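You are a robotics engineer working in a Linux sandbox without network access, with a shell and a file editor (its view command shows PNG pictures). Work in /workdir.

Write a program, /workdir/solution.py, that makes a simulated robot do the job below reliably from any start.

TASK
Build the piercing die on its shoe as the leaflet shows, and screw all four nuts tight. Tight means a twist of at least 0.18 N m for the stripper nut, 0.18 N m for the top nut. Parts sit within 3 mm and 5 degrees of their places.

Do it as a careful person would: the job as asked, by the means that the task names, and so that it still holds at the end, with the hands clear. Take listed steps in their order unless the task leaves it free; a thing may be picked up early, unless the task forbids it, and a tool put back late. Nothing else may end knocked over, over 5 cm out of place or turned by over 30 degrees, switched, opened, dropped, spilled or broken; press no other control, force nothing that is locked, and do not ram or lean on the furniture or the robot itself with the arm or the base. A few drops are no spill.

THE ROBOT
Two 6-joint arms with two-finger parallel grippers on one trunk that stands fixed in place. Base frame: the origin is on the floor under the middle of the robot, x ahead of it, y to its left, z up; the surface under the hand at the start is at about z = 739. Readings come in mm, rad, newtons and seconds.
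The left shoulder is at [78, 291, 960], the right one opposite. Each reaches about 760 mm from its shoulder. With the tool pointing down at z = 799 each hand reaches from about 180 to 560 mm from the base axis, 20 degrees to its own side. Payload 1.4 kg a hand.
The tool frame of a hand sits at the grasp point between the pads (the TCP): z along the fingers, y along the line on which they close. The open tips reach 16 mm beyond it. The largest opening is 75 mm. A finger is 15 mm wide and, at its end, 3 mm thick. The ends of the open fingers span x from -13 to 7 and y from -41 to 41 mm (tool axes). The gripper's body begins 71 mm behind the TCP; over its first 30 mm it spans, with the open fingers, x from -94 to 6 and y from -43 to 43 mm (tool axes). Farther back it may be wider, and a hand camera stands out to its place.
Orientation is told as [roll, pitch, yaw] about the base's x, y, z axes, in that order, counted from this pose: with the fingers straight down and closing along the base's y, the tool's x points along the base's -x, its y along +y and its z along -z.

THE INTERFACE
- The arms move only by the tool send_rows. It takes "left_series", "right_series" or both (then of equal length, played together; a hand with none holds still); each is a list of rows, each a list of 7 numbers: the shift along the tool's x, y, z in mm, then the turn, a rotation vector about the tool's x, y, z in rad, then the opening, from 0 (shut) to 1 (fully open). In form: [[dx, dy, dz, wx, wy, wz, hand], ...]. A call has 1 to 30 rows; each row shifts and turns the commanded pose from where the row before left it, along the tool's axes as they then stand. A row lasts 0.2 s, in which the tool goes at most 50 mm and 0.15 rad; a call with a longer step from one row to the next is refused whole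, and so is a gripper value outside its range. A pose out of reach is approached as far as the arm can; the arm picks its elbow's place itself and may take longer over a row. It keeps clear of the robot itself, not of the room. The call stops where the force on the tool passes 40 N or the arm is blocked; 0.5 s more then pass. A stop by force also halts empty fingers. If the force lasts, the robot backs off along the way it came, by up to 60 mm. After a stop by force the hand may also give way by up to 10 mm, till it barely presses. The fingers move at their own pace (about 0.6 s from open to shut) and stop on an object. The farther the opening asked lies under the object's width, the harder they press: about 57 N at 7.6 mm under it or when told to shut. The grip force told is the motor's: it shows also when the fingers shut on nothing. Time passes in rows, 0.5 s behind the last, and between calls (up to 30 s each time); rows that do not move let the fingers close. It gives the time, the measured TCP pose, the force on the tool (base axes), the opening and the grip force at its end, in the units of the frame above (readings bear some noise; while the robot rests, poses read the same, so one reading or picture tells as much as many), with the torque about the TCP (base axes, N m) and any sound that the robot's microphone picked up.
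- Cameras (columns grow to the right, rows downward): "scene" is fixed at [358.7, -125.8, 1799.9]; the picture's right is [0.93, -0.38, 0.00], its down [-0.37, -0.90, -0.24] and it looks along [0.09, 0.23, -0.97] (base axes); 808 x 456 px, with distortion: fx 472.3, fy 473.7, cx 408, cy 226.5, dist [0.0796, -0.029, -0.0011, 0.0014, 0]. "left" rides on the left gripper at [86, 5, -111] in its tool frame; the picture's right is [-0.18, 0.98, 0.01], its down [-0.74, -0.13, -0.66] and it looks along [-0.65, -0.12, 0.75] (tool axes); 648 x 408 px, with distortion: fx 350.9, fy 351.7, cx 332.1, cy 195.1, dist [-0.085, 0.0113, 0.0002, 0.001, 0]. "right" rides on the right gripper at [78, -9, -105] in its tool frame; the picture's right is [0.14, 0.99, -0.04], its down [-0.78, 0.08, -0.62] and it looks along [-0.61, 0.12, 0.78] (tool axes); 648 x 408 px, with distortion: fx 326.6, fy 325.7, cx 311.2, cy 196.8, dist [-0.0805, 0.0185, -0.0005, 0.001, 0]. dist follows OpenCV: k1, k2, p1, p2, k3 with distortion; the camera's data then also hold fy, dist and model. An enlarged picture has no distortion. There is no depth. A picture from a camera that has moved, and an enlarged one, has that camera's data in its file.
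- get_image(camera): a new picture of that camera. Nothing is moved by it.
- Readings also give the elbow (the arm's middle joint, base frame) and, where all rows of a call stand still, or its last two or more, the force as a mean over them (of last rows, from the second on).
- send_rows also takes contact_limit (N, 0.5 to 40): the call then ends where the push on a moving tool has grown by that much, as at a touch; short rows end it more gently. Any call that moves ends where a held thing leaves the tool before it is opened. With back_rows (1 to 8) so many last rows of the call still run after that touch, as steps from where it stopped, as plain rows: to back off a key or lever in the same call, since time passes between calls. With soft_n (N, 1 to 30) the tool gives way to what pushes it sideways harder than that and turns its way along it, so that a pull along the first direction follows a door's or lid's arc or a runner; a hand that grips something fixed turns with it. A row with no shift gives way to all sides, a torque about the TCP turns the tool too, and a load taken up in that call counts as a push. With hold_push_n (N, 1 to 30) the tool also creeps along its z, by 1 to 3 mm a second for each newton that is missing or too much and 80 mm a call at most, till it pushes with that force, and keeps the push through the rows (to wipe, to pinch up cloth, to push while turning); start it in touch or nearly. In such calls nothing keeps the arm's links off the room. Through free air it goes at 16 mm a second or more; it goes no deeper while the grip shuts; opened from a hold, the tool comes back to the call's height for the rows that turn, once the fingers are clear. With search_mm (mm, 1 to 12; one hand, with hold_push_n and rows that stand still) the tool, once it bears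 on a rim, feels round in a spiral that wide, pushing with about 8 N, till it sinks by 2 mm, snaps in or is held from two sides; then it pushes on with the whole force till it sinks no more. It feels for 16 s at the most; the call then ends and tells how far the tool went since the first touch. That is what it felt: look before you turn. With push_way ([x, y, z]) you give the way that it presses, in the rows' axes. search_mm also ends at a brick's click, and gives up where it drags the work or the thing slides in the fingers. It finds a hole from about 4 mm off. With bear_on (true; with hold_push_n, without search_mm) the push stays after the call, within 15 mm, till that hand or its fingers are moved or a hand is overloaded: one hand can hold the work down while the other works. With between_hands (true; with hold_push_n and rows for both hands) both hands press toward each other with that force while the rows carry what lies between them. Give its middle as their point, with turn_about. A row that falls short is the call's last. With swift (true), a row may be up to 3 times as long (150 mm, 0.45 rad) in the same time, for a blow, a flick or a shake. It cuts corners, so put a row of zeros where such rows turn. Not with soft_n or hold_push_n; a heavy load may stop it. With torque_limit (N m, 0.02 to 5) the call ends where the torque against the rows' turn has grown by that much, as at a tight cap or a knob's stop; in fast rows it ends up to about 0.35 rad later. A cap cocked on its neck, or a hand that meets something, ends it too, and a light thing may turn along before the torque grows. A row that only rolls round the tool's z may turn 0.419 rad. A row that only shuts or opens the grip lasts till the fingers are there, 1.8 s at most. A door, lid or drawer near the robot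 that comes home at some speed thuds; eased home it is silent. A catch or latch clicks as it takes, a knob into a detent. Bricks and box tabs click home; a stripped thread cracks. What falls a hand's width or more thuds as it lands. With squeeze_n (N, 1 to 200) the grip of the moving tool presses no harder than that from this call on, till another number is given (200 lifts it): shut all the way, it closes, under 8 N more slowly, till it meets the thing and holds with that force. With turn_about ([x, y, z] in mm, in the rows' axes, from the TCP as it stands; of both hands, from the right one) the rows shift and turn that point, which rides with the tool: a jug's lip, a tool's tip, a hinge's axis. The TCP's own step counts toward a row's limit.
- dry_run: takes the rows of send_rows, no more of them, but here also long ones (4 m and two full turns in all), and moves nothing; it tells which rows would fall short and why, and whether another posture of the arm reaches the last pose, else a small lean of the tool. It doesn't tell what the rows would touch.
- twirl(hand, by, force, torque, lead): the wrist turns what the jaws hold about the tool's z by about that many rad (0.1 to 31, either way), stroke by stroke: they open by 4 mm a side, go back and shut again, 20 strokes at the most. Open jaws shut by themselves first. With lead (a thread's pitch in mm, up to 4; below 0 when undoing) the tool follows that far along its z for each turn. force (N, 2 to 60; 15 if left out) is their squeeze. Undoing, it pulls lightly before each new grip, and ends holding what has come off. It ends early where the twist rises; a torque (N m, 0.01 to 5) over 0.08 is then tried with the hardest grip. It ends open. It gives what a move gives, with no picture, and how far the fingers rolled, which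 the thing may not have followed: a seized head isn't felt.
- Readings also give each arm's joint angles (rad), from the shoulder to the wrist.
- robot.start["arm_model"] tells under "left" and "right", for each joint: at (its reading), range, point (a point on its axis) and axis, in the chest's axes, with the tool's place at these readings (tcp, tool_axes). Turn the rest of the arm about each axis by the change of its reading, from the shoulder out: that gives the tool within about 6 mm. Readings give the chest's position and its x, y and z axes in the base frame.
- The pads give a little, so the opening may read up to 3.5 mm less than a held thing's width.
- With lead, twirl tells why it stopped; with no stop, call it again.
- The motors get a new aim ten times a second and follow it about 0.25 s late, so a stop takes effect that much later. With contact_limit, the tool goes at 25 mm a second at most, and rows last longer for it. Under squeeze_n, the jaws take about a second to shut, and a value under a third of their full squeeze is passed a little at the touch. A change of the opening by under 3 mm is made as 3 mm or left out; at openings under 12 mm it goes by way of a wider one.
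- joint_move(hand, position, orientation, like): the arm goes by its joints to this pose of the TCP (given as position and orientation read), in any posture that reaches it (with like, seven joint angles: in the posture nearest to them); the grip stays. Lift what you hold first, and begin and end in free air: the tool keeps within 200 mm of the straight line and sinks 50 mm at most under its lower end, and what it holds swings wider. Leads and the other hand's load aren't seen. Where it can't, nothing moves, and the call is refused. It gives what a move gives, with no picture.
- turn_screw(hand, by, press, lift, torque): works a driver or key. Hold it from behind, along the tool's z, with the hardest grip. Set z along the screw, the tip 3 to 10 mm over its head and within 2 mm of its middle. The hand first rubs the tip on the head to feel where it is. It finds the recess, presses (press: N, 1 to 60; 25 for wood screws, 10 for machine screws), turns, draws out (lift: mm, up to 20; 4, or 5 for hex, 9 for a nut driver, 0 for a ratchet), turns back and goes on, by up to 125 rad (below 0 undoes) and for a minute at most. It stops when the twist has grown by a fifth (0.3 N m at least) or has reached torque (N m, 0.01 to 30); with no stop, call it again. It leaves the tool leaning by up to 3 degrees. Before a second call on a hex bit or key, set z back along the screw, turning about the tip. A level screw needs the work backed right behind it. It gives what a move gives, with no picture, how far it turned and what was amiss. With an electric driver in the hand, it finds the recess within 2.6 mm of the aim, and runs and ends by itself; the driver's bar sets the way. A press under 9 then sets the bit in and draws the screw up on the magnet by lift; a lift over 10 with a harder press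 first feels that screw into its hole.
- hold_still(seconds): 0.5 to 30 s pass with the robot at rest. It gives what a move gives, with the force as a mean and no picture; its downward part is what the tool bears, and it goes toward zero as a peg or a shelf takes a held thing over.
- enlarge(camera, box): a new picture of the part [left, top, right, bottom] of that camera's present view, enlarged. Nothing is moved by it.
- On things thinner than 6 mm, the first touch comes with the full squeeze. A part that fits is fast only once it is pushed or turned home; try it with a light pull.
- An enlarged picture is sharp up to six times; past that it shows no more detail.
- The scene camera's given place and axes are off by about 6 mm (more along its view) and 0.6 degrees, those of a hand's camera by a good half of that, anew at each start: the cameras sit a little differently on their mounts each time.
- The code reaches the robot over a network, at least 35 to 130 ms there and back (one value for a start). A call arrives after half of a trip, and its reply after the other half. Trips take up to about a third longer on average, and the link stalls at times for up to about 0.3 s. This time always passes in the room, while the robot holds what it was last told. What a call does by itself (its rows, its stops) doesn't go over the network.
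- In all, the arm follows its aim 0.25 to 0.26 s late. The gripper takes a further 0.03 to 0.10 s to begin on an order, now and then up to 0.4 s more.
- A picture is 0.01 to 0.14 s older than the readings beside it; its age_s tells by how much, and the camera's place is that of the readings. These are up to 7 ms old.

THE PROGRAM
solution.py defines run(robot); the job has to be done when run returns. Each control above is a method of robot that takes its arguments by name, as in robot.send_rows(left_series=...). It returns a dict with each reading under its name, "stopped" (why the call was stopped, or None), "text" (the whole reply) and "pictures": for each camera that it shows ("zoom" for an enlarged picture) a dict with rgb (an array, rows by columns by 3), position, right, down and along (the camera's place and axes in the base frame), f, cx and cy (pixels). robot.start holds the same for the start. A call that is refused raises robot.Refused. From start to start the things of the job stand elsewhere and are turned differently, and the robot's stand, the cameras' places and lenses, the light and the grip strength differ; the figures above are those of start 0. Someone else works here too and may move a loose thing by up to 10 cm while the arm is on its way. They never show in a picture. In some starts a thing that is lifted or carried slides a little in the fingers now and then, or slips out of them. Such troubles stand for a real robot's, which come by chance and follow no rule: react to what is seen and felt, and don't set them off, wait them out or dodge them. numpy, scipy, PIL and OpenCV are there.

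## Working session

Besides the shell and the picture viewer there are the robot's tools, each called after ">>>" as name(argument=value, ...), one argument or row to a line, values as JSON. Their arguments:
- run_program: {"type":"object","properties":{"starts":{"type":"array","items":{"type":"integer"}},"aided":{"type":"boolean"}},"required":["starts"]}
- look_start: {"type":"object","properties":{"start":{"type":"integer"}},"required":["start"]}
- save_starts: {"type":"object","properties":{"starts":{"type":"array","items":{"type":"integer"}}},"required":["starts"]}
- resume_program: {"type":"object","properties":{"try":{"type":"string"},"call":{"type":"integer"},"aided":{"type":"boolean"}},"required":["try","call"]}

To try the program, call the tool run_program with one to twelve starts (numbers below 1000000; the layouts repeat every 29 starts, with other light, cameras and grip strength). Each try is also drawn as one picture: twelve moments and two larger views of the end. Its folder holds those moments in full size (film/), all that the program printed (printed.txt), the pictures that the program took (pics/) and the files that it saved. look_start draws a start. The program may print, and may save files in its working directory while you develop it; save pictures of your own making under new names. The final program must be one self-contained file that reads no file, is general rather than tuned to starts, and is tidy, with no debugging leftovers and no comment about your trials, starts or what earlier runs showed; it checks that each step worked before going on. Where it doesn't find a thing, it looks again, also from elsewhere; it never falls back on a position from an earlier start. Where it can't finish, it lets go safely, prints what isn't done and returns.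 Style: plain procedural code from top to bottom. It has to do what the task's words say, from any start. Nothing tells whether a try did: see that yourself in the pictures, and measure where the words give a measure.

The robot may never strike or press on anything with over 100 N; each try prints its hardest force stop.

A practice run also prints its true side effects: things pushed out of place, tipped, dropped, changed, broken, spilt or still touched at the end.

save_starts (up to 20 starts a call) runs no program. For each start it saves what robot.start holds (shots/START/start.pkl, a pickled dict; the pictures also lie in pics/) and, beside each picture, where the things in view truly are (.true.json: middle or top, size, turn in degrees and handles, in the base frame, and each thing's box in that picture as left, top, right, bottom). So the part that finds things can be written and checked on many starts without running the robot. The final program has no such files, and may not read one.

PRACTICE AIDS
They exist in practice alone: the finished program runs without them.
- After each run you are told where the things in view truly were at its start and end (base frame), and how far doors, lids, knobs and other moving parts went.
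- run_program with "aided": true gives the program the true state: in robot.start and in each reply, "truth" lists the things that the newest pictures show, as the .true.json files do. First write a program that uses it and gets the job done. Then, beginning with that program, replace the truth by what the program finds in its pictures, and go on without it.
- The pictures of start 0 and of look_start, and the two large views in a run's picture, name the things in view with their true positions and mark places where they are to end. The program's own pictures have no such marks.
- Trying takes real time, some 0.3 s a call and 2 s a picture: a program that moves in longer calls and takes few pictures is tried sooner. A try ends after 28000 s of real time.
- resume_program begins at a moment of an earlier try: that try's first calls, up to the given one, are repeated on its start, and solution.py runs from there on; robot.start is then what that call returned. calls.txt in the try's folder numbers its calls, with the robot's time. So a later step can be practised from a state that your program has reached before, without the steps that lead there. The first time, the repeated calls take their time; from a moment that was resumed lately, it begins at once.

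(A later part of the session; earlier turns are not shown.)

```bash
cd /workdir && awk -F'[][ ]' '$2>=349 && $2<=395' runs/033_start0/log.txt | cut -c1-170; echo; awk -F'[][ ]' '$2>=436 && $2<=446' runs/033_start1/log.txt | cut -c1-170; echo;  awk -F'[][ ]' '$2>=302 && $2<=312' runs/033_start12/log.txt | cut -c1-170; echo;  awk -F'[][ ]' '$2>=328 && $2<=338' runs/033_start19/log.txt | cut -c1-170
```

```text
[349 433]    height 0.0 169
[349 433] DONE stripper plate 0 wall 660
[349 433] CHECKPOINT 6 call 349
[349 433] FIT stripper nut 36
[349 433] GRIP stripper nut(344,101,0.0 y0 l0) left cost 2.56 take (344,103,755 y-110 t15) give (533,108,798 y14 t15)
[350 439]    travel left (344,103,794 y-110 t15) miss [ 0.4  0.4  1.8  0.1 -0.3  0.6]
[351 439]    fit [170] stripper nut share 0.45 102 d [ 1.06  0.18 -1.03  0.    0.    0.  ]
[351 439]    fit [171] stripper nut share 0.46 102 d [ 1.04  0.14 -1.07  0.    0.    0.  ]
[351 439]    fit [172] stripper nut share 0.46 102 d [ 1.01  0.08 -1.15  0.    0.    0.  ]
[352 440]    steer 1 [-0.4 -0.5 -2.  -0.2  0.1 -0.6]
[353 440]    fit [173] stripper nut share 0.42 109 d [0.62 0.73 0.41 0.   0.   0.  ]
[354 442]    steer 1 [-0.2  0.3  0.2  0.2  0.5  0. ]
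[355 442]    fit [174] stripper nut share 0.42 110 d [0.37 1.22 1.19 0.   0.   0.  ]
[356 443]    steer 1 [ 0.2 -0.  -0.5 -0.3 -0.2 -0.2]
[357 444]   gripped 22.6 of 23.63 stripper nut(346,103,0.5 y0 l0)
[359 446]    fit [175] stripper nut share 0.46 77 d [-0.14 -1.03 -0.5   0.08  0.32  0.  ]
[359 446]    fit [176] stripper nut share 0.53 77 d [-1.22 -3.42 -2.31 -1.21  1.07 -0.  ]
[359 446]    fit [177] stripper nut share 0.53 78 d [-0.91 -2.71 -2.35  4.84 -1.37 -0.12]
[359 446]    fit [178] stripper nut share 0.52 78 d [-1.48 -4.19 -2.42 -7.45  3.41 -0.12]
[359 446]    fit [179] stripper nut share 0.54 77 d [-0.58 -1.81 -2.46 11.58 -4.   -0.52]
[359 446]    fit [180] stripper nut share 0.51 78 d [ -1.76  -4.92  -2.65 -14.09   6.04  -0.51]
[360 451]    travel left (533,107,823 y14 t14) miss [ 0.6 -1.6  0.6 -0.4  0.2  0.1]
[361 451]    fit [181] shoe share 0.74 248 d [ 0.4   2.19 -2.73  0.17 -0.01  0.54]
[361 451]    fit [182] shoe share 0.34 252 d [-3.83 -0.47  2.21  0.67  1.92  0.79]
[361 451]    fit [183] shoe share 0.74 248 d [ 0.4   2.19 -2.73  0.16 -0.01  0.54]
[362 451]    fit [184] stripper nut share 0.42 77 d [ 0.53 -0.31 -0.66 -0.11  1.03 -0.01]
[362 451]    fit [185] stripper nut share 0.43 77 d [ 0.99 -0.15 -1.1   0.08  1.38 -0.02]
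[362 451]    fit [186] stripper nut share 0.44 77 d [ 0.49 -0.27 -1.47 -1.37  7.42 -0.17]
[362 451]    fit [187] stripper nut share 0.41 77 d [ 1.49 -0.03 -0.89  1.49 -4.63 -0.07]
[362 451]    fit [188] stripper nut share 0.45 77 d [-0.3  -0.47 -1.8  -2.94 14.24 -0.61]
[362 451]    fit [189] stripper nut share 0.4 79 d [  2.02   0.13  -0.78   3.12 -11.31  -0.39]
[364 453]    fit [190] shoe share 0.68 243 d [-1.05 -1.67  0.05  0.17 -0.   -0.17]
[365 453]    fit [191] stripper nut share 0.41 77 d [ 0.2  -0.03 -0.47  0.01  0.59 -0.  ]
[365 453]    fit [192] stripper nut share 0.44 77 d [ 1.13  0.26 -1.17  0.32  0.16  0.  ]
[365 453]    fit [193] stripper nut share 0.44 77 d [ 0.56  0.11 -1.49 -1.14  6.3  -0.08]
[365 453]    fit [194] stripper nut share 0.41 77 d [ 1.32  0.31 -0.72  1.87 -5.59 -0.14]
[365 453]    fit [195] stripper nut share 0.45 77 d [-0.09 -0.01 -1.96 -2.57 13.12 -0.4 ]
[365 453]    fit [196] stripper nut share 0.39 78 d [  1.97   0.42  -0.68   3.25 -12.4   -0.51]
[365 453]   miss [ -0.8  -1.3 -14.9   0.1   0.1   0.2] axis [  0.2  -1.1 -15.8] push 0.0
[367 455]    fit [197] shoe share 0.66 232 d [-0.48 -0.2  -0.44  0.33  0.03  0.19]
[368 455]    fit [198] stripper nut share 0.39 77 d [ 0.64  0.22 -0.1   0.16 -0.12  0.  ]
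[368 455]   miss [-0.8 -0.5 -6.2  0.4  0.2  0.4] axis [ 0.  -0.3 -6.9] push 7.38
[368 455]   WORK True 6
[368 455]   inserted
[371 461]    fit [199] shoe share 0.64 155 d [ 0.85  0.59  0.82  0.43 -0.49 -0.33]
[372 461]    fit [200] stripper nut share 0.42 78 d [ 0.35 -0.3  -0.42  0.3  -0.06  0.  ]
[372 461]   miss [-0.3  0.9 -6.9 -0.2  0.4 91.5] axis [-0.1 -0.  -7.8] push -2.18
[373 463]   nut started
[376 471]    travel left (534,108,828 y90 t10) miss [-3.3  0.1 -2.4  0.   0.8 -0.3]
[377 471]    fit [201] shoe share 0.92 76 d [-0.37  2.32 -1.02  0.22 -0.13  0.24]
[377 471]    fit [202] shoe share 0.92 76 d [-0.37  2.33 -1.03  0.23 -0.12  0.24]
[377 471]    fit [203] shoe share 0.93 74 d [-0.4   1.97 -1.01  0.49 -0.17  0.24]
[379 474]    steer 2 [ 0.5 -0.2  0.7  0.1 -0.2  0.1]
[380 474]    fit [204] shoe share 0.93 62 d [-0.36  0.04 -0.35  0.27 -0.07  0.02]
[381 474]    height 6.76 205
[382 475]    steer 1 [ 1.5  0.8  0.5 -0.2 -0.6 -0. ]
[385 482]   stroke 3.84 30 twist 0.040 F [ 0.76 -0.51  0.24]
[387 487]    fit [206] shoe share 0.82 65 d [-0.65 -1.89  1.43  0.25  0.13 -0.2 ]
[388 487] RAISE height_on_axis Missing stripper nut at height_on_axis 297
[389 488] SEEK stripper nut stripper nut(533,109,41.3 y124 l0)
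[390 493]    travel left (485,132,899 y-20 t10) miss [ 0.9 -0.1 -0.9 -0.   0.1 -0.1]
[391 493] cand stripper nut (539,105,41.2 y0 l0) w13 s1.010 (550,212,14.0 y0 l179) w2 s1.019
[391 493] lying ['stripper nut(539,105,41.2 y0 l0)'] 207
[392 498]    travel left (536,106,849 y20 t20) miss [ 0.3 -1.9  1.8 -0.2 -0.2 -0.2]
[393 498] lying [] 208
[394 501]    travel left (558,154,899 y-20 t25) miss [ 1.   1.5  0.2  0.2  0.  -0.1]
[395 501] lying [] 209

[436 577]    height 0.33 209
[436 577] DONE stripper plate 0 wall 1024
[436 577] CHECKPOINT 6 call 436
[436 577] FIT stripper nut 36
[436 577] GRIP stripper nut(303,-64,0.0 y-0 l0) left cost 1.32 take (303,-64,766 y-60 t5) give (484,61,810 y71 t5)
[437 580]    travel left (303,-64,806 y-60 t5) miss [ 0.8 -2.   2.2 -0.2  0.1 -0.3]
[438 580]    fit [210] stripper nut share 0.35 101 d [ 6.82 -1.05  1.16  0.    0.    0.  ]
[438 580]    fit [211] stripper nut share 0.36 101 d [ 6.81 -1.04  1.19  0.    0.    0.  ]
[438 580]    fit [212] stripper nut share 0.35 101 d [ 6.86 -1.12  1.06  0.    0.    0.  ]
[438 580] RAISE grip_part Missing stripper nut at locate 61
[438 580] SEEK stripper nut stripper nut(303,-64,0.0 y-0 l0)
[439 585]    travel left (270,430,976 y29 t9) miss [ 0.6  0.2  0.2  0.3 -0.2  0.7]
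[440 589]    travel right (311,-87,911 y80 t0) miss [ 2.1  1.  -0.2  0.4 -0.1  0.2]
[441 589] cand stripper nut (304,-65,0.0 y-0 l0) w21 s0.968
[441 589] lying ['stripper nut(304,-65,0.0 y-0 l0)'] 213
[442 592]    travel right (308,-66,820 y120 t20) miss [ 0.7  0.1  0.4 -0.2 -0.2 -0. ]
[443 592] lying [] 214
[444 597]    travel right (402,-87,911 y20 t5) miss [-0.6 -1.1 -1.1  0.   0.1  0. ]
[445 597] cand stripper nut (274,114,10.8 y0 l1) w3 s0.949 (272,125,0.0 y0 l1) w0 s0.999
[445 597] lying [] 215
[446 604]    travel right (270,-430,976 y-29 t9) miss [-2.2  0.6 -0.4  0.   0.3 -0.1]

[302 376]    height -0.41 148
[302 376] DONE stripper plate 0 wall 588
[302 376] CHECKPOINT 6 call 302
[302 376] FIT stripper nut 36
[302 376] GRIP stripper nut(344,-467,0.0 y0 l0) right cost 0.88 take (345,-466,759 y40 t0) give (406,-100,804 y127 t0)
[303 380]    travel right (345,-466,799 y40 t0) miss [ 1.6  2.7 -0.4  0.2 -0.1 -0.5]
[304 380]    fit [149] stripper nut share 0.4 101 d [ 0.87  0.5  -2.42  0.    0.    0.  ]
[304 380]    fit [150] stripper nut share 0.39 101 d [ 0.88  0.52 -2.45  0.    0.    0.  ]
[304 380]    fit [151] stripper nut share 0.41 101 d [ 0.87  0.52 -2.43  0.    0.    0.  ]
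[306 383]    steer 2 [-1.  -1.   0.4 -0.   0.1  0.3]
[307 383]    fit [152] stripper nut share 0.36 101 d [ 0.13  0.45 -0.52  0.    0.    0.  ]
[307 383] RAISE grip_part Missing stripper nut at locate 61
[307 383] SEEK stripper nut stripper nut(345,-466,-2.4 y0 l0)
[308 386]    travel right (326,-462,903 y-20 t0) miss [-1.7 -0.9 -1.3  0.1  0.2  0.4]
[309 386] cand stripper nut (343,-467,0.0 y0 l0) w14 s0.970 (419,-259,15.0 y0 l1) w6 s0.940 (431,-248,0.0 y0 l1) w3 s0.995
[309 386] lying ['stripper nut(343,-467,0.0 y0 l0)'] 153
[310 390]    travel right (344,-470,813 y-60 t15) miss [ 0.2 -0.1 -1.5  0.2  0.1  0.2]
[311 390] lying [] 154
[312 392]    travel right (440,-463,903 y-10 t5) miss [ 2.5  1.2 -0.9  0.1 -0.3 -0.1]

[328 427]    height 0.17 150
[328 427] DONE stripper plate 0 wall 655
[328 427] CHECKPOINT 6 call 328
[328 427] FIT stripper nut 36
[328 427] GRIP stripper nut(392,-118,0.0 y0 l0) left cost 2.66 take (390,-116,760 y-50 t20) give (321,147,797 y60 t20)
[329 431]    travel left (390,-116,798 y-50 t20) miss [-0.4 -0.3  0.6 -0.2 -0.1  0. ]
[330 431]    fit [151] stripper nut share 0.45 110 d [ 8.82 -0.87  2.15  0.    0.    0.  ]
[330 431]    fit [152] stripper nut share 0.44 110 d [ 8.84 -0.9   2.11  0.    0.    0.  ]
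[330 431]    fit [153] stripper nut share 0.45 110 d [ 8.82 -0.88  2.13  0.    0.    0.  ]
[331 432]    steer 1 [ 0.6  1.7 -0.   0.3  0.5  0.1]
[332 432]    fit [154] stripper nut share 0.36 112 d [1.19 2.04 0.44 0.   0.   0.  ]
[332 432] RAISE grip_part Missing stripper nut at locate 61
[332 432] SEEK stripper nut stripper nut(401,-119,2.1 y0 l0)
[333 438]    travel left (270,430,969 y29 t9) miss [-0.5 -0.9  1.7  0.2 -0.2 -0.1]
[334 440]    travel right (392,-133,904 y10 t0) miss [-1.2  0.2  0.1  0.3  0.2  0.2]
[335 440] cand stripper nut (386,-122,0.0 y0 l0) w12 s0.972 (450,-240,26.9 y0 l0) w9 s1.021
[335 440] lying ['stripper nut(386,-122,0.0 y0 l0)'] 155
[336 444]    travel right (390,-123,813 y50 t20) miss [-0.1 -0.2  0.1 -0.1 -0.1 -0.3]
[337 444] lying [] 156
[338 447]    travel right (491,-139,904 y10 t10) miss [ 1.2  0.2  0.5  0.2 -0.5  0.2]
```

```bash
cd /workdir && cat src/20_parts.py src/40_vision.py
```

```text
# ------------------------------------------------------------------- parts
# Shapes at nominal size; the true size is measured as one factor, world.scale.
# A solid is an upright prism with rounded corners:
# (x, y, half length, half width, corner radius, foot, top, chamfer at the top).
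# A hole is (x, y, diameter, height of its rim).
# A grip is (x, y, height of the finger tips, width, closing direction or None for any).
# A handle is a grip that serves only to bring a part nearer.
# A waist is (height, width) of the place where a part is taken if it has fallen over.

def rod(x, y, diameter, foot, top, chamfer=0.):
    return (x, y, diameter / 2, diameter / 2, diameter / 2, foot, top, chamfer)


def slab(long, wide, radius, foot, top):
    return (0, 0, long / 2, wide / 2, radius, foot, top, 0.)


def hole_pair(x, diameter, height):
    return [(x, 0, diameter, height), (-x, 0, diameter, height)]


def shape(material, solids, holes=(), grips=(), handles=(), waist=None):
    return Record(material=material, solids=np.array(solids, float), holes=list(holes), grips=list(grips), handles=list(handles),
                  waist=waist, circular=all(s[0] == s[1] == 0 and s[2] == s[3] == s[4] for s in solids),
                  top=max(s[6] for s in solids), radius=max(np.hypot(s[2] - s[4], s[3] - s[4]) + s[4] for s in solids))


ACROSS, ALONG = 0., np.pi / 2
SHAPES = {
    'shoe': shape('steel', [slab(172, 66, 8, 0, 22)] + [rod(x, 0, 5.9, 22, 48.3, 1.1) for x in (36, -36)]
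                  + [rod(x, y, 5, 22, 29, 1.1) for x in (36, -36) for y in (15, -15)],
                  hole_pair(66, 14.6, 22) + hole_pair(12, 20.6, 22)),
    'die button': shape('brass', [rod(0, 0, 19.8, 0, 16)], [(0, 0, 8.6, 16)], [(0, 0, 10, 19.8, None)], waist=(9, 19.8)),
    'strip guide': shape('steel', [slab(16, 44, 1.5, 0, 11)], [(0, 0, 6.8, 11), (0, 15, 5.8, 11), (0, -15, 5.8, 11)],
                         [(0, 0, 3.5, 44, ACROSS), (0, 0, 3.5, 16, ALONG)], waist=(6, 44)),
    'stripper plate': shape('copper', [slab(88, 44, 3, 0, 8)], hole_pair(36, 6.8, 8) + hole_pair(12, 8.6, 8),
                            [(0, 0, -2, 44, ACROSS), (0, 0, 3, 44, ACROSS)]),
    'stripper nut': shape('brass', [rod(0, 0, 23.4, 4, 14), rod(0, 0, 16, 0, 4)], [(0, 0, 6.8, 14)],
                          [(0, 0, 4.5, 23.6, None)], waist=(9, 23.6)),
    'guide pillar': shape('polished', [rod(0, 0, 13.8, 0, 92, 1.5)], [], [(0, 0, 48, 13.8, None)], waist=(62, 13.8)),
    'die spring': shape('red', [rod(0, 0, 24.6, 1, 50)], [], [(0, 0, 28, 24.6, None)], waist=(36, 24.6)),
    'punch plate': shape('steel', [slab(172, 50, 8, 0, 16)] + [rod(x, 0, 5.9, 16, 34, 1.1) for x in (36, -36)],
                         hole_pair(66, 14.6, 16) + hole_pair(12, 8.6, 16), [(0, 0, 3.5, 50, ACROSS)],
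                         [(x, 0, 19.5, 5.9, None) for x in (36, -36)]),
    'headed punch': shape('polished', [rod(0, 0, 12.8, 54, 59), rod(0, 0, 7.8, 0, 54)], [], [(0, 0, 52.5, 12.8, None)], waist=(38, 7.8)),
    'backing plate': shape('blue', [slab(96, 38, 4, 0, 10.5), rod(0, 0, 18, 10.5, 20, 1)], hole_pair(36, 6.8, 10.5),
                           [(0, 0, 3.5, 38, ACROSS), (0, 0, 13.5, 18, None)]),
    'top nut': shape('steel', [rod(0, 0, 25.4, 4, 14), rod(0, 0, 16, 0, 4)], [(0, 0, 6.8, 14)],
                     [(0, 0, 4.5, 25.6, None)], waist=(9, 25.6)),
    'pillar rack': shape('wood', [slab(103, 49.5, 2, 0, 28)] + [rod(x, 0, 13.8, 28, 100, 1.5) for x in (27, -27)]),
    'punch rack': shape('wood', [slab(95, 49.5, 2, 0, 28)] + [rod(x, 0, 7.8, 28, 62) for x in (25, -25)]
                        + [rod(x, 0, 12.8, 62, 67) for x in (25, -25)]),
    'rack': shape('wood', [slab(104, 50, 2, 0, 28.5)]),
    'stand': shape('steel', [slab(100, 56, 3, 0, 10)]),
}
RACKS = {'guide pillar': 'pillar rack', 'headed punch': 'punch rack'}
# Heights over the bench at which parts wait in their racks or on their stand.
PERCHES = {'guide pillar': 8, 'headed punch': 8, 'stripper plate': 16}
# Least and greatest shares of red over green and of green over blue.
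TINTS = {'steel': ((-.04, -.05), (.045, .04)), 'polished': ((-.09, -.05), (.1, .1)), 'brass': ((-.01, .11), (.17, .4)),
         'copper': ((.08, .05), (.25, .2)), 'red': ((.11, -.05), (.6, .1)), 'blue': ((-.15, -.2), (0, -.03)),
         'wood': ((.015, .025), (.12, .125))}

# The leaflet's steps: the part, its places along the base part, the heights over the base part's foot at which it
# first touches and at which it is home, how far short of home the fingers have to let go, and the push that takes it there.
Step = namedtuple('Step', 'kind places base entry home short push')
STEPS = [Step('die button', (12, -12), 'shoe', 22, 14, 2.5, 28),
         Step('strip guide', (36, -36), 'shoe', 48.3, 22, 0, 10),
         Step('stripper plate', (0,), 'shoe', 48.3, 33, 0, 10),
         Step('stripper nut', (36, -36), 'shoe', 48.3, 41, 0, 6),
         Step('guide pillar', (66, -66), 'shoe', 22, 4, 0, 28),
         Step('die spring', (66, -66), 'shoe', 96, 22, 0, 8),
         Step('punch plate', (0,), 'shoe', 96, 72, 0, 10),
         Step('headed punch', (12, -12), 'punch plate', 16, -38, 3.5, 8),
         Step('backing plate', (0,), 'punch plate', 34, 16, 0, 10),
         Step('top nut', (36, -36), 'punch plate', 34, 26.5, 0, 6)]


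def new_thing(kind, pose):
    return Record(kind=kind, shape=SHAPES[kind], pose=pose, seat=None)


def solids_of(thing):
    return thing.shape.solids * world.scale


def middle_of(thing):
    return carry(thing.pose, thing.shape.top * world.scale / 2 * UP)


def box_corners(thing, margin=0.):
    long, wide = solids_of(thing)[:, 2:4].max(0)
    corners = carry(thing.pose, [(x, y, z) for x in (long, -long) for y in (wide, -wide) for z in (0, thing.shape.top * world.scale)])
    return corners + 1.4 * margin * unit((corners - middle_of(thing)) * [1, 1, 0])


def top_of(thing):
    return box_corners(thing)[:, 2].max()


def fitted(kind=None):
    return [thing for thing in world.things if thing.seat is not None and kind in (None, thing.kind)]


def loose(kind):
    return [thing for thing in world.things if thing.kind == kind and thing.seat is None]


def obstacles(*but):
    return [thing for thing in world.things if not any(thing is other for other in but)]

# ------------------------------------------------------------------ seeing

def camera_pose(picture):
    return frame(picture['position'], np.array([picture['right'], picture['down'], picture['along']]).T)


def make_view(picture, arm=None):
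    """A picture without distortion, with the camera's true pose."""
    lens = np.array([[picture['f'], 0, picture['cx']], [0, picture.get('fy', picture['f']), picture['cy']], [0, 0, 1.]])
    rgb = picture['rgb']
    if 'dist' in picture:
        maps = cv2.initUndistortRectifyMap(lens, np.array(picture['dist'], float), None, lens, rgb.shape[1::-1], cv2.CV_32FC1)
        rgb = cv2.remap(rgb, *maps, cv2.INTER_CUBIC, borderMode=cv2.BORDER_REPLICATE)
    view = Record(rgb=rgb, lens=lens, pose=camera_pose(picture), tool=None, grey=np.ones(3), levels={})
    if arm:
        view.tool, view.opening, view.grey = arm.pose, arm.opening, np.median(arm.greys, 0)
        view.pose = arm.pose @ arm.mount @ inverse(arm.reading @ arm.told_mount) @ view.pose
    view.pose[:3, :3] = rotation(rotation_vector(view.pose))
    return view


def smoothed(view, blur):
    if blur not in view.levels:
        view.levels[blur] = cv2.GaussianBlur(view.rgb.astype(np.float32), (0, 0), .7 * blur)
    return view.levels[blur]


def pixels(lens, points):
    return points[..., :2] / points[..., 2:] * np.diag(lens)[:2] + lens[:2, 2]


def sample(image, places):
    return cv2.remap(image, places.astype(np.float32), None, cv2.INTER_LINEAR, borderMode=cv2.BORDER_REPLICATE)


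def whole_view(arm):
    return make_view(world.robot.get_image(camera=arm.hand)['pictures'][arm.hand], arm)


def look(arm, points):
    """An enlarged view of these points from the hand's camera; the whole picture if they are out of it."""
    height, width = arm.picture_size
    seen = carry(inverse(arm.pose @ arm.mount), points)
    seen[:, 2] = np.maximum(seen[:, 2], 5)
    spread = np.minimum((seen[:, :2] ** 2).sum(1) / seen[:, 2] ** 2, 1.5)
    seen[:, :2] *= (1 + arm.distortion[0] * spread + arm.distortion[1] * spread ** 2)[:, None]
    places = pixels(arm.lens, seen)
    middle = (places.min(0) + places.max(0)) / 2
    half = np.maximum(places.max(0) - middle, [width / 9, height / 9])
    box = np.clip(np.r_[middle - half, middle + half], 0, [width, height] * 2).astype(int)
    if min(box[2:] - box[:2]) < 30:
        return whole_view(arm)
    return make_view(world.robot.enlarge(camera=arm.hand, box=box.tolist())['pictures']['zoom'], arm)


def red_outline(view, distance):
    """The view with only the redness left and the gaps closed between the coils of a spring at that distance."""
    red, green, blue = (smoothed(view, 2) / view.grey).transpose(2, 0, 1)
    redness = np.clip((red - np.maximum(green, blue) - 1.5 * np.maximum(green - blue, 0)) / (red + green + blue + 20) - .04, 0, .12)
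    gap = 2 * int(2.2 * view.lens[0, 0] / distance) + 1
    closed = cv2.morphologyEx((1600 * redness).astype(np.uint8), cv2.MORPH_CLOSE, cv2.getStructuringElement(cv2.MORPH_ELLIPSE, (gap, gap)))
    return Record(**{**vars(view), 'rgb': np.dstack([closed] * 3), 'levels': {}})


def look_at(arm, thing, points):
    """An enlarged view of these points, made fit for finding a thing's edges."""
    view = look(arm, points)
    return red_outline(view, length(middle_of(thing) - view.pose[:3, 3])) if thing.shape.material == 'red' else view


def outline(x, y, long, wide, radius, z, step):
    """Points round a rounded rectangle, anticlockwise, and the outline's direction at each."""
    points, ways = [], []
    count = max(3, round(radius * np.pi / 2 / step))
    for quarter, signs in enumerate(((1, 1), (-1, 1), (-1, -1), (1, -1))):
        centre = np.array([x + signs[0] * (long - radius), y + signs[1] * (wide - radius), z])
        angles = (quarter + (np.arange(count) + .5) / count) * np.pi / 2
        side = 2 * ((long, wide)[quarter % 2] - radius)
        straight = round(side / step / 1.5)
        along = np.r_[np.zeros(count), (np.arange(straight) + .5) / max(straight, 1) * side]
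        angles = np.r_[angles, np.full(straight, (quarter + 1) * np.pi / 2)]
        ways.append(np.stack([-np.sin(angles), np.cos(angles), 0 * angles], 1))
        points.append(centre + radius * np.stack([np.cos(angles), np.sin(angles), 0 * angles], 1) + along[:, None] * ways[-1])
    return np.vstack(points), np.vstack(ways)


PRISM_FACES = np.array([[np.cos(a), np.sin(a), 0] for a in np.arange(16) * np.pi / 8] + [UP, -UP])


def solid_hull(solid, grow):
    x, y, long, wide, radius, foot, top, chamfer = solid
    sides = PRISM_FACES[:16, :2]
    return PRISM_FACES, np.r_[sides @ [x, y] + abs(sides) @ [long - radius, wide - radius] + .98 * radius, top, -foot] + grow


def hand_hulls(opening):
    hulls = [(np.vstack([np.eye(3), -np.eye(3)]), np.array([9, 62, -61, 95, 62, 120.]))]
    for side in (1, -1):
        for (z0, front0, thick0), (z1, front1, thick1) in zip(FINGER[:3], FINGER[1:]):
            slope, taper = (front1 - front0) / (z1 - z0), (thick1 - thick0) / (z1 - z0)
            faces = np.array([[1, 0, 0], [-1, 0, slope], [0, -side, 0], [0, side, -taper], UP, -UP])
            limits = np.array([FINGER_BACK, slope * z0 - front0, -opening / 2, opening / 2 + thick0 - taper * z0, z0, -z1])
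            hulls.append((faces, limits + length(faces)))
    return hulls


def hidden(points, eye, hulls):
    """Which points have one of the convex hulls between them and the eye."""
    covered = np.zeros(len(points), bool)
    for faces, limits in hulls:
        rates = (eye - points) @ faces.T
        rates[abs(rates) < 1e-9] = 1e-9
        reach = (limits - points @ faces.T) / rates
        covered |= np.where(rates < 0, reach, 0).max(1, initial=0) < np.where(rates > 0, reach, 1).min(1, initial=1)
    return covered


def model_edges(form, eye, step):
    """Points on the edges of a shape that an eye sees, with the edges' directions, at nominal size."""
    parts = []
    for x, y, long, wide, radius, foot, top, chamfer in form.solids:
        parts.append(outline(x, y, long - chamfer, wide - chamfer, radius - chamfer, top, step))
        points, ways = outline(x, y, long, wide, radius, foot, step)
        facing = ((unit(eye - points)[:, :2] * ways[:, 1::-1]) @ [1, -1] > .1) | (eye[2] < foot)
        parts.append((points[facing], ways[facing]))
        heights = np.arange(foot + step / 2, top - chamfer, step)
        for corner in {(sx * (long - radius), sy * (wide - radius)) for sx in (1, -1) for sy in (1, -1)}:
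            sight = eye[:2] - [x, y] - corner
            for side in (1, -1) if length(sight) > 1.5 * radius else ():
                angle = np.arctan2(sight[1], sight[0]) + side * np.arccos(radius / length(sight))
                outward = np.array([np.cos(angle), np.sin(angle)])
                if min(outward * corner) > -1e-6:
                    parts.append((np.r_[radius * outward + corner + [x, y], 0] + np.outer(heights, UP), np.outer(0 * heights + side, UP)))
    for x, y, diameter, z in form.holes:
        points, ways = outline(x, y, diameter / 2, diameter / 2, diameter / 2, z if eye[2] > 0 else 0, .7 * step)
        parts.append((points, -ways))
    points, ways = (np.vstack(group) for group in zip(*parts))
    seen = ~hidden(points, eye, [solid_hull(solid, -.15) for solid in form.solids])
    return points[seen], ways[seen]


def in_sight(view, points, others=()):
    """Which points lie in the picture, with neither the fingers nor other things before them."""
    height, width = view.rgb.shape[:2]
    eye = view.pose[:3, 3]
    seen = carry(inverse(view.pose), points)
    places = pixels(view.lens, seen)
    clear = (seen[:, 2] > 10) & (places > 4).all(1) & (places < [width - 5, height - 5]).all(1)
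    blinds = [] if view.tool is None else [(view.tool, hand_hulls(view.opening))]
    middle = points.mean(0)
    spread = length(points - middle).max() / length(middle - eye)
    for other in others:
        size = np.hypot(other.shape.radius, other.shape.top / 2) * world.scale
        sight = middle_of(other) - eye
        if length(unit(sight) - unit(middle - eye)) < spread + size / length(sight):
            blinds.append((other.pose, [solid_hull(solid, .8) for solid in solids_of(other)]))
    for pose, hulls in blinds:
        back = inverse(pose)
        clear[clear] = ~hidden(carry(back, points[clear]), carry(back, eye), hulls)
    return clear


def visible_edges(view, thing, pose, others, step):
    points, ways = model_edges(thing.shape, carry(inverse(pose), view.pose[:3, 3]) / world.scale, step)
    points = points * world.scale
    clear = in_sight(view, carry(pose, points), others)
    return points[clear], ways[clear]


def edge_pixels(view, pose, points, ways):
    """Where edge points fall in the picture, and the edges' normals there."""
    relative = inverse(view.pose) @ pose
    places = pixels(view.lens, carry(relative, points))
    along = unit(pixels(view.lens, carry(relative, points + .01 * ways)) - places)
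    return places, along[:, ::-1] * [-1, 1]


def colours_of(view, thing):
    """The colours just inside a thing's edges, without glints."""
    places, normals = edge_pixels(view, thing.pose, *visible_edges(view, thing, thing.pose, [], 2))
    if len(places) < 20:
        return None
    per_mm = view.lens[0, 0] / length(thing.pose[:3, 3] - view.pose[:3, 3])
    colours = sample(smoothed(view, 1), (places - 2.5 * per_mm * normals)[None])[0]
    return colours[colours.max(1) <= max(235, np.percentile(colours.max(1), 20))]


def crossings(view, places, normals, reach):
    """Edges of the picture along each normal within reach (pixels): their offsets and how clear they are."""
    blur = int(np.clip(round(reach / 7), 1, 4))
    steps = np.arange(-np.ceil(reach / blur) - 1.5, np.ceil(reach / blur) + 1.6, .5) * blur
    lines = places[:, None] + steps[None, :, None] * normals[:, None]
    aside = normals[:, None, ::-1] * [blur, -blur]
    before, on, after = (sample(smoothed(view, blur), lines + side * aside) for side in (-1, 0, 1))
    profile = (before + on + after) / 3
    slope = length(profile[:, 2:] - profile[:, :-2])
    low, middle, high = slope[:, :-2], slope[:, 1:-1], slope[:, 2:]
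    peak = (middle > low) & (middle >= high)
    offsets = steps[2:-2] + peak * blur * .25 * (low - high) / np.minimum(low - 2 * middle + high, -1e-6)
    doubt = (1.5 + .05 * profile[:, 2:-2].mean(2)) ** 2 + 1.5 * length(after - before)[:, 2:-2] ** 2
    return offsets, peak * middle ** 2 / (middle ** 2 + doubt) * np.sqrt(middle / (middle.max(1, keepdims=True) + 1e-6))


def fit_edges(views, edges_in, pose, spread, reaches, expected, about):
    """Draws a model's edges onto those of the pictures, from coarse to fine reaches (mm).

    spread is the uncertainty of the expected pose: shift and turn along the axes of the frame about.
    Gives the pose, the share of the edges that were found, their number and the pose's covariance.
    """
    mount = inverse(about) @ expected
    axes = mount[:3, :3]
    root = np.block([[axes, np.cross(mount[:3, 3], axes.T).T], [0 * axes, axes]]) / np.array(spread)[:, None]
    prior = root.T @ root
    for reach in reaches:
        found = []
        for view in views:
            points, ways = edges_in(view, pose)
            if len(points) > 5:
                places, normals = edge_pixels(view, pose, points, ways)
                per_mm = view.lens[0, 0] / length(carry(pose, points.mean(0)) - view.pose[:3, 3])
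                span = max(2.5, reach * per_mm)
                found.append((view, points, places, normals, per_mm, span, *crossings(view, places, normals, span)))
        if not found:
            return Record(pose=expected, share=0., count=0, covariance=np.linalg.inv(prior))
        for narrow in np.geomspace(2, 6, 4):
            error = inverse(expected) @ pose
            matrix, vector = prior.copy(), -prior @ np.r_[error[:3, 3], rotation_vector(error)]
            support = []
            for view, points, places, normals, per_mm, span, offsets, clarity in found:
                relative = inverse(view.pose) @ pose
                seen = carry(relative, points)
                misses = offsets - ((pixels(view.lens, seen) - places) * normals).sum(1)[:, None]
                weights = clarity * np.exp(-.5 * (misses / max(.5, span / narrow)) ** 2)
                total = weights.sum(1)
                slopes = normals * np.diag(view.lens)[:2]
                slopes = np.c_[slopes, -(slopes * seen[:, :2]).sum(1) / seen[:, 2]] / seen[:, 2:] @ relative[:3, :3]
                jacobian = np.c_[slopes, np.cross(points, slopes)]
                trust = total / (total + .15) / (.4 ** 2 + (.2 * per_mm) ** 2 + (.5 * span / narrow) ** 2)
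                matrix += jacobian.T @ (jacobian * trust[:, None])
                vector += jacobian.T @ (trust * (weights * misses).sum(1) / (total + 1e-9))
                support.append(np.minimum(1.5 * total, 1))
            step = np.linalg.solve(matrix, vector)
            pose = pose @ frame(step[:3], rotation(step[3:]))
    support = np.concatenate(support)
    return Record(pose=pose, share=support.mean(), count=len(support), covariance=np.linalg.inv(matrix))


def fit_thing(views, thing, spread, reaches=(3, 1.5, .8), start=None, about=None):
    """Fits a thing's pose; spread counts along the base's axes at the thing's foot unless another frame is given."""
    others = obstacles(thing)
    step = 1.5 if thing.shape.radius < 30 else 2.5
    found = fit_edges(views, lambda view, pose: visible_edges(view, thing, pose, others, step), thing.pose if start is None else start,
                      spread, reaches, thing.pose, frame(thing.pose[:3, 3]) if about is None else about)
    if thing.shape.circular:
        found.pose = found.pose @ upright((0, 0, 0), -yaw_of(inverse(thing.pose) @ found.pose))
    return found


def edge_field(image):
    """The direction of the picture's edges as a doubled angle, of length 1 where they are clear."""
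    across, down = (cv2.Sobel(image, cv2.CV_32F, *order, scale=1 / 8) for order in ((1, 0), (0, 1)))
    xx, yy, xy = ((a * b).sum(2) for a, b in ((across, across), (down, down), (across, down)))
    return np.dstack([xx - yy, 2 * xy]) / (xx + yy + (1.5 + .05 * image.mean(2)) ** 2)[..., None]


def doubled(normals):
    return np.stack([normals[:, 0] ** 2 - normals[:, 1] ** 2, 2 * normals[:, 0] * normals[:, 1]], 1).astype(np.float32)


def search_picture(view, thing, reach, rolls=(0,), depths=(1,), grain=None):
    """The pose, shifted across the line of sight by up to reach, at which a thing's edges match best."""
    grain = grain or (.5 if thing.shape.radius < 30 else .8)
    eye = view.pose[:3, 3]
    sight = middle_of(thing) - eye
    shrink = min(1., length(sight) / view.lens[0, 0] / grain)
    small = cv2.resize(view.rgb, None, fx=shrink, fy=shrink, interpolation=cv2.INTER_AREA).astype(np.float32)
    span = int(reach * shrink * view.lens[0, 0] / length(sight)) + 1
    field = cv2.GaussianBlur(edge_field(cv2.GaussianBlur(small, (0, 0), .6)), (0, 0), 1)
    field = np.pad(field, ((2 * span,) * 2, (2 * span,) * 2, (0, 0)))
    points, ways = visible_edges(view, thing, thing.pose, obstacles(thing), 3 * grain)
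    best, best_pose = 0, thing.pose
    for roll in rolls:
        for depth in depths:
            pose = shifted(turned(thing.pose, roll * unit(sight), eye), (depth - 1) * sight)
            places, normals = edge_pixels(view, pose, points, ways)
            scores = np.zeros((2 * span + 1,) * 2, np.float32)
            for (column, row), way in zip(((places + .5) * shrink).astype(int) + span, doubled(normals)):
                if 0 <= column < small.shape[1] + 2 * span and 0 <= row < small.shape[0] + 2 * span:
                    scores += field[row:row + 2 * span + 1, column:column + 2 * span + 1] @ way
            if scores.max() > best:
                offset = (np.array(np.unravel_index(scores.argmax(), scores.shape))[::-1] - span) / shrink
                ray = view.pose[:3, :3].T @ sight
                ray = view.pose[:3, :3] @ (ray / ray[2] + np.r_[offset / view.lens[0, 0], 0])
                best, best_pose = scores.max(), turned(pose, np.cross(unit(sight), unit(ray)), eye)
    return best_pose
```

```bash
cd /workdir && cat dev/sh.py; python3 dev/sh.py 3 033_start0 170 173 174 175 198 205 && cp tmp/a.png tmp/b.png && python3 dev/sh.py 3 033_start12 149 152 154
```

```text
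import sys,cv2,numpy as np
# usage: sh.py cols run id id run id ...
cols=int(sys.argv[1]);ims=[]
for a in sys.argv[2:]:
    if 'start' in a: run=a;continue
    for i in (range(int(a.split('-')[0]),int(a.split('-')[1])+1) if '-' in a else [int(a)]):
        im=cv2.imread(f'/workdir/runs/{run}/dbg/{i:04d}.jpg');W,H=(648,408) if cols<4 else (486,306)
        s=min(W/im.shape[1],H/im.shape[0]);im=cv2.resize(im,None,fx=s,fy=s,interpolation=cv2.INTER_AREA)[:H,:W]
        ims.append(np.pad(im,((0,H-im.shape[0]),(0,W-im.shape[1]),(0,0))))
while len(ims)%cols: ims.append(ims[0]*0)
cv2.imwrite('/workdir/tmp/a.png',np.vstack([np.hstack(ims[i:i+cols]) for i in range(0,len(ims),cols)]))
```

View /workdir/tmp/b.png

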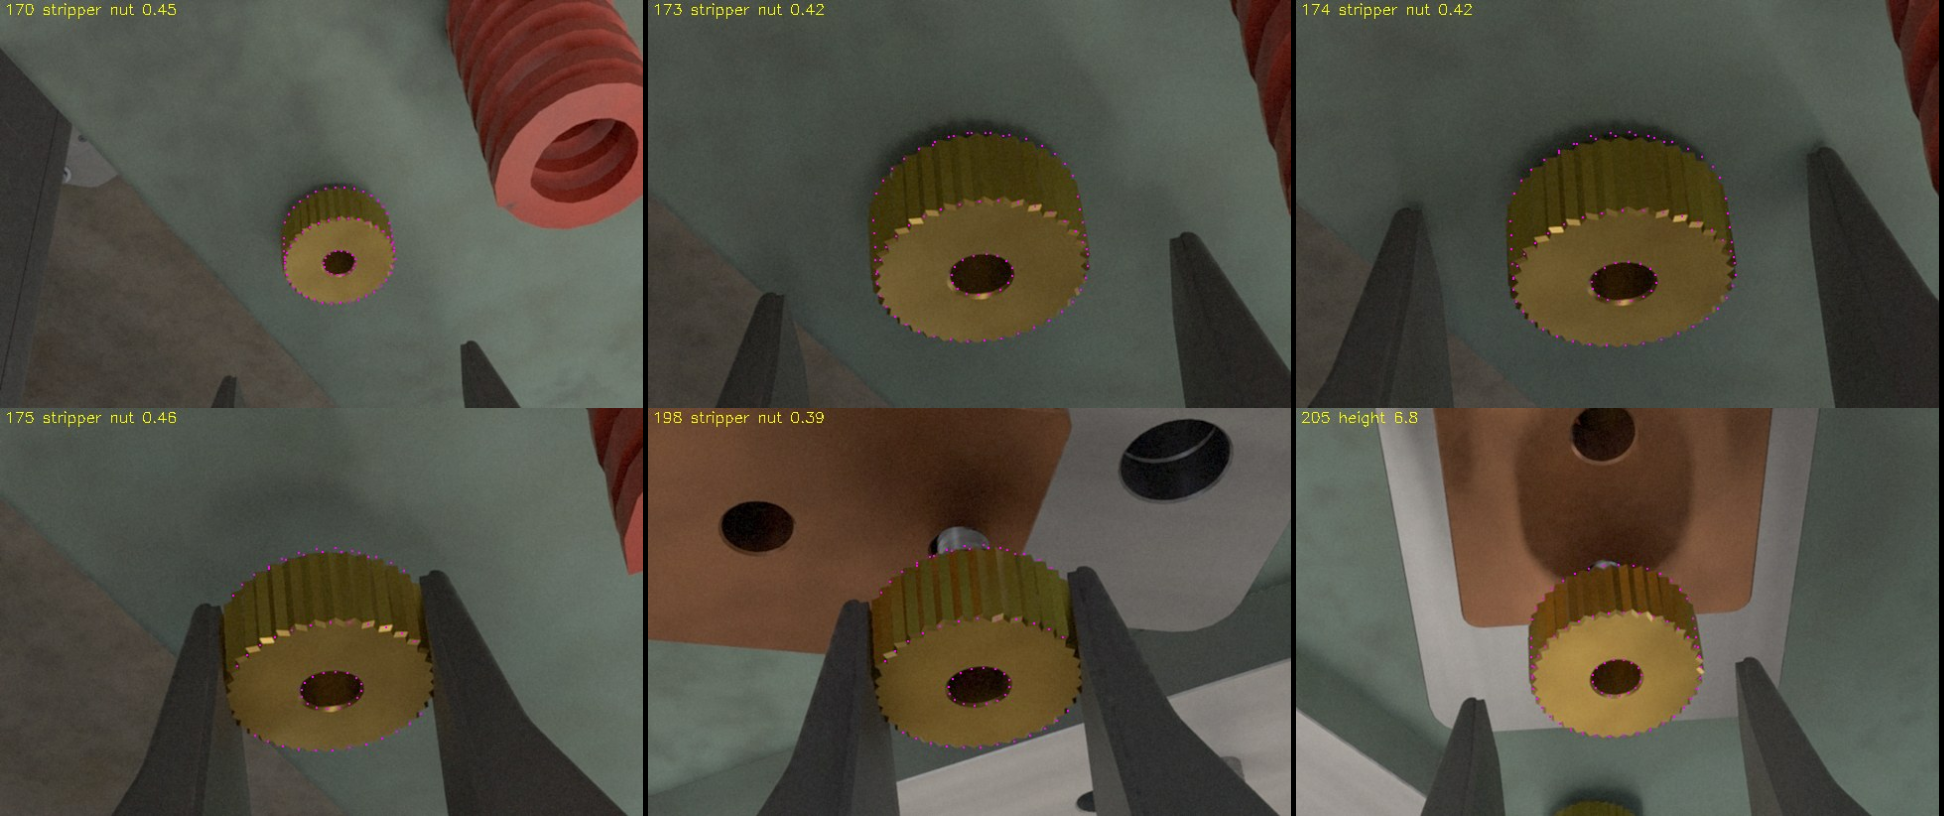

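```bash
cd /workdir && cat tmp/sv2.py tmp/bias.py; ls runs/033_start0/pics | sed -n '300,312p'; cat runs/033_start0/pics/$(ls runs/033_start0/pics | grep json | sed -n 150p); sed -n '349,356p' runs/033_start0/calls.txt | cut -c1-200
```

```text
SRC='/workdir/src'
exec(open('/workdir/dev/hooks.py').read())
import json,re
D.quiet=1;log=lambda *a:None;D.save=False
def pics_of(d):
    F=sorted((f for f in glob.glob(d+'/pics/*[a-z].json') if 'true' not in f),key=lambda f:int(os.path.basename(f).split('_')[0]))[3:]
    C=[int(l.split()[0]) for l in open(d+'/calls.txt') if l.split()[0].isdigit() and l.split()[3] in('enlarge','get_image')]
    return dict(zip(C,F))
def read(f):
    p=json.load(open(f));p['rgb']=np.array(Image.open(f[:-4]+'png').convert('RGB'));return p
def load(d):
    """survey views of a run"""
    if os.path.exists(d+'/survey.pkl'):
        restore(None,d+'/state_cal.pkl');V=pickle.load(open(d+'/survey.pkl','rb'))['views']
        for v in V: v.hand=min(HANDS,key=lambda h:abs(arms[h].lens-v.lens).sum())
    else:
        restore(None,d+'/state_survey.pkl');V=[]
        last=int(re.findall(r'CHECKPOINT survey call (\d+)',open(d+'/log.txt').read())[0])
        for c,f in pics_of(d).items():
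            h=f.split('_')[-1][:-5]
            if c<=last and h in HANDS:
                p=read(f);a=arms[h];cp=camera_pose(p);cp[:3,:3]=rotation(rotation_vector(cp));a.reading=cp@inverse(a.told_mount);a.pose=true_pose(a,a.reading);a.opening=0
                if not hasattr(a,'greys'): a.greys=[np.ones(3)]
                V.append(make_view(p,a));V[-1].hand=h
    for t in world.things: t.shape=SHAPES.get(t.kind,t.shape)
    for h in HANDS:
        if len(getattr(arms[h],'greys',[]))>1: continue
        G=[colours_of(v,world.shoe) for v in V if v.hand==h];G=[np.median(g,0) for g in G if g is not None and len(g)>100];g=np.median([g/g.mean() for g in G],0)
        for v in V:
            if v.hand==h: v.grey=g
    return V
DIRS=sorted(os.path.dirname(f) for f in glob.glob('/workdir/runs/*/survey.pkl')+glob.glob('/workdir/runs/032*/state_survey.pkl'))
def crop(v,p,r=45,n=160):
    c=carry(inverse(v.pose),p);q=pixels(v.lens,c);h=r*v.lens[0,0]/c[2]
    M=np.array([[2*h/n,0,q[0]-h],[0,2*h/n,q[1]-h]]);return cv2.warpAffine(v.rgb,M,(n,n),flags=cv2.INTER_CUBIC|cv2.WARP_INVERSE_MAP)
SRC='/workdir/src'
exec(open('/workdir/dev/hooks.py').read())
import json,re
D.quiet=1;log=print
def picture(d,call):
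    n=sum(1 for l in open(d+'/calls.txt') if l.split()[0].isdigit() and int(l.split()[0])<=call and l.split()[3] in('enlarge','get_image'))
    f=sorted(glob.glob(d+'/pics/*[a-z].json'),key=lambda f:int(os.path.basename(f).split('_')[0]));f=[x for x in f if 'true' not in x][n+2];p=json.load(open(f));p['rgb']=np.array(Image.open(f[:-4]+'png').convert('RGB'));return p
def cases(pat):
    for d in sorted(glob.glob(pat)):
        for name,call in re.findall(r'CHECKPOINT (\d+) call (\d+)',open(d+'/log.txt').read()):
            restore(None,d+'/state_%s.pkl'%name)
            for t in world.things: t.shape=SHAPES.get(t.kind,t.shape)
            kind=[s.kind for s in STEPS for p in s.places][int(name)-2]
            try: p=picture(d,int(call))
            except IndexError: continue
            arm=min(arms.values(),key=lambda a:length(a.reading[:3,3]-p['position']))
            v=make_view(p,arm)
            t=min(fitted(kind),key=lambda t:length(pixels(v.lens,carry(inverse(v.pose),middle_of(t)))-np.array(v.rgb.shape[1::-1])/2))
            yield d,v,t
if __name__=='__main__':
  for d,v,t in cases(sys.argv[1]):
    t.pose=world.shoe.pose@t.seat
    f=fit_thing([v],t,[30,30,30,.003,.003,.02],(2,1.2,.8,.8));s=unit(middle_of(t)-v.pose[:3,3]);e=difference(t.pose,f.pose)[:3]
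    print(d[-7:],t.kind,'%.2f'%f.share,f.count,'along %.1f'%(e@s),'across',e-(e@s)*s,'dist %.0f'%length(middle_of(t)-v.pose[:3,3]))
378_zoom.png
382_zoom.json
382_zoom.png
383_zoom.json
383_zoom.png
388_zoom.json
388_zoom.png
389_zoom.json
389_zoom.png
391_zoom.json
391_zoom.png
393_zoom.json
393_zoom.png
{"position": [513.5, 11.9, 917.6], "right": [-0.9507, 0.3087, -0.0287], "down": [0.2511, 0.8211, 0.5126], "along": [0.1819, 0.4801, -0.8582], "f": 576.4, "cx": 292.0, "cy": 291.5, "age_s": 0.025}349 433.1 s enlarge
350 438.6 s send_rows
351 438.7 s enlarge
352 440.4 s send_rows
353 440.4 s enlarge
354 441.6 s send_rows
355 441.7 s enlarge
356 442.7 s send_rows
```

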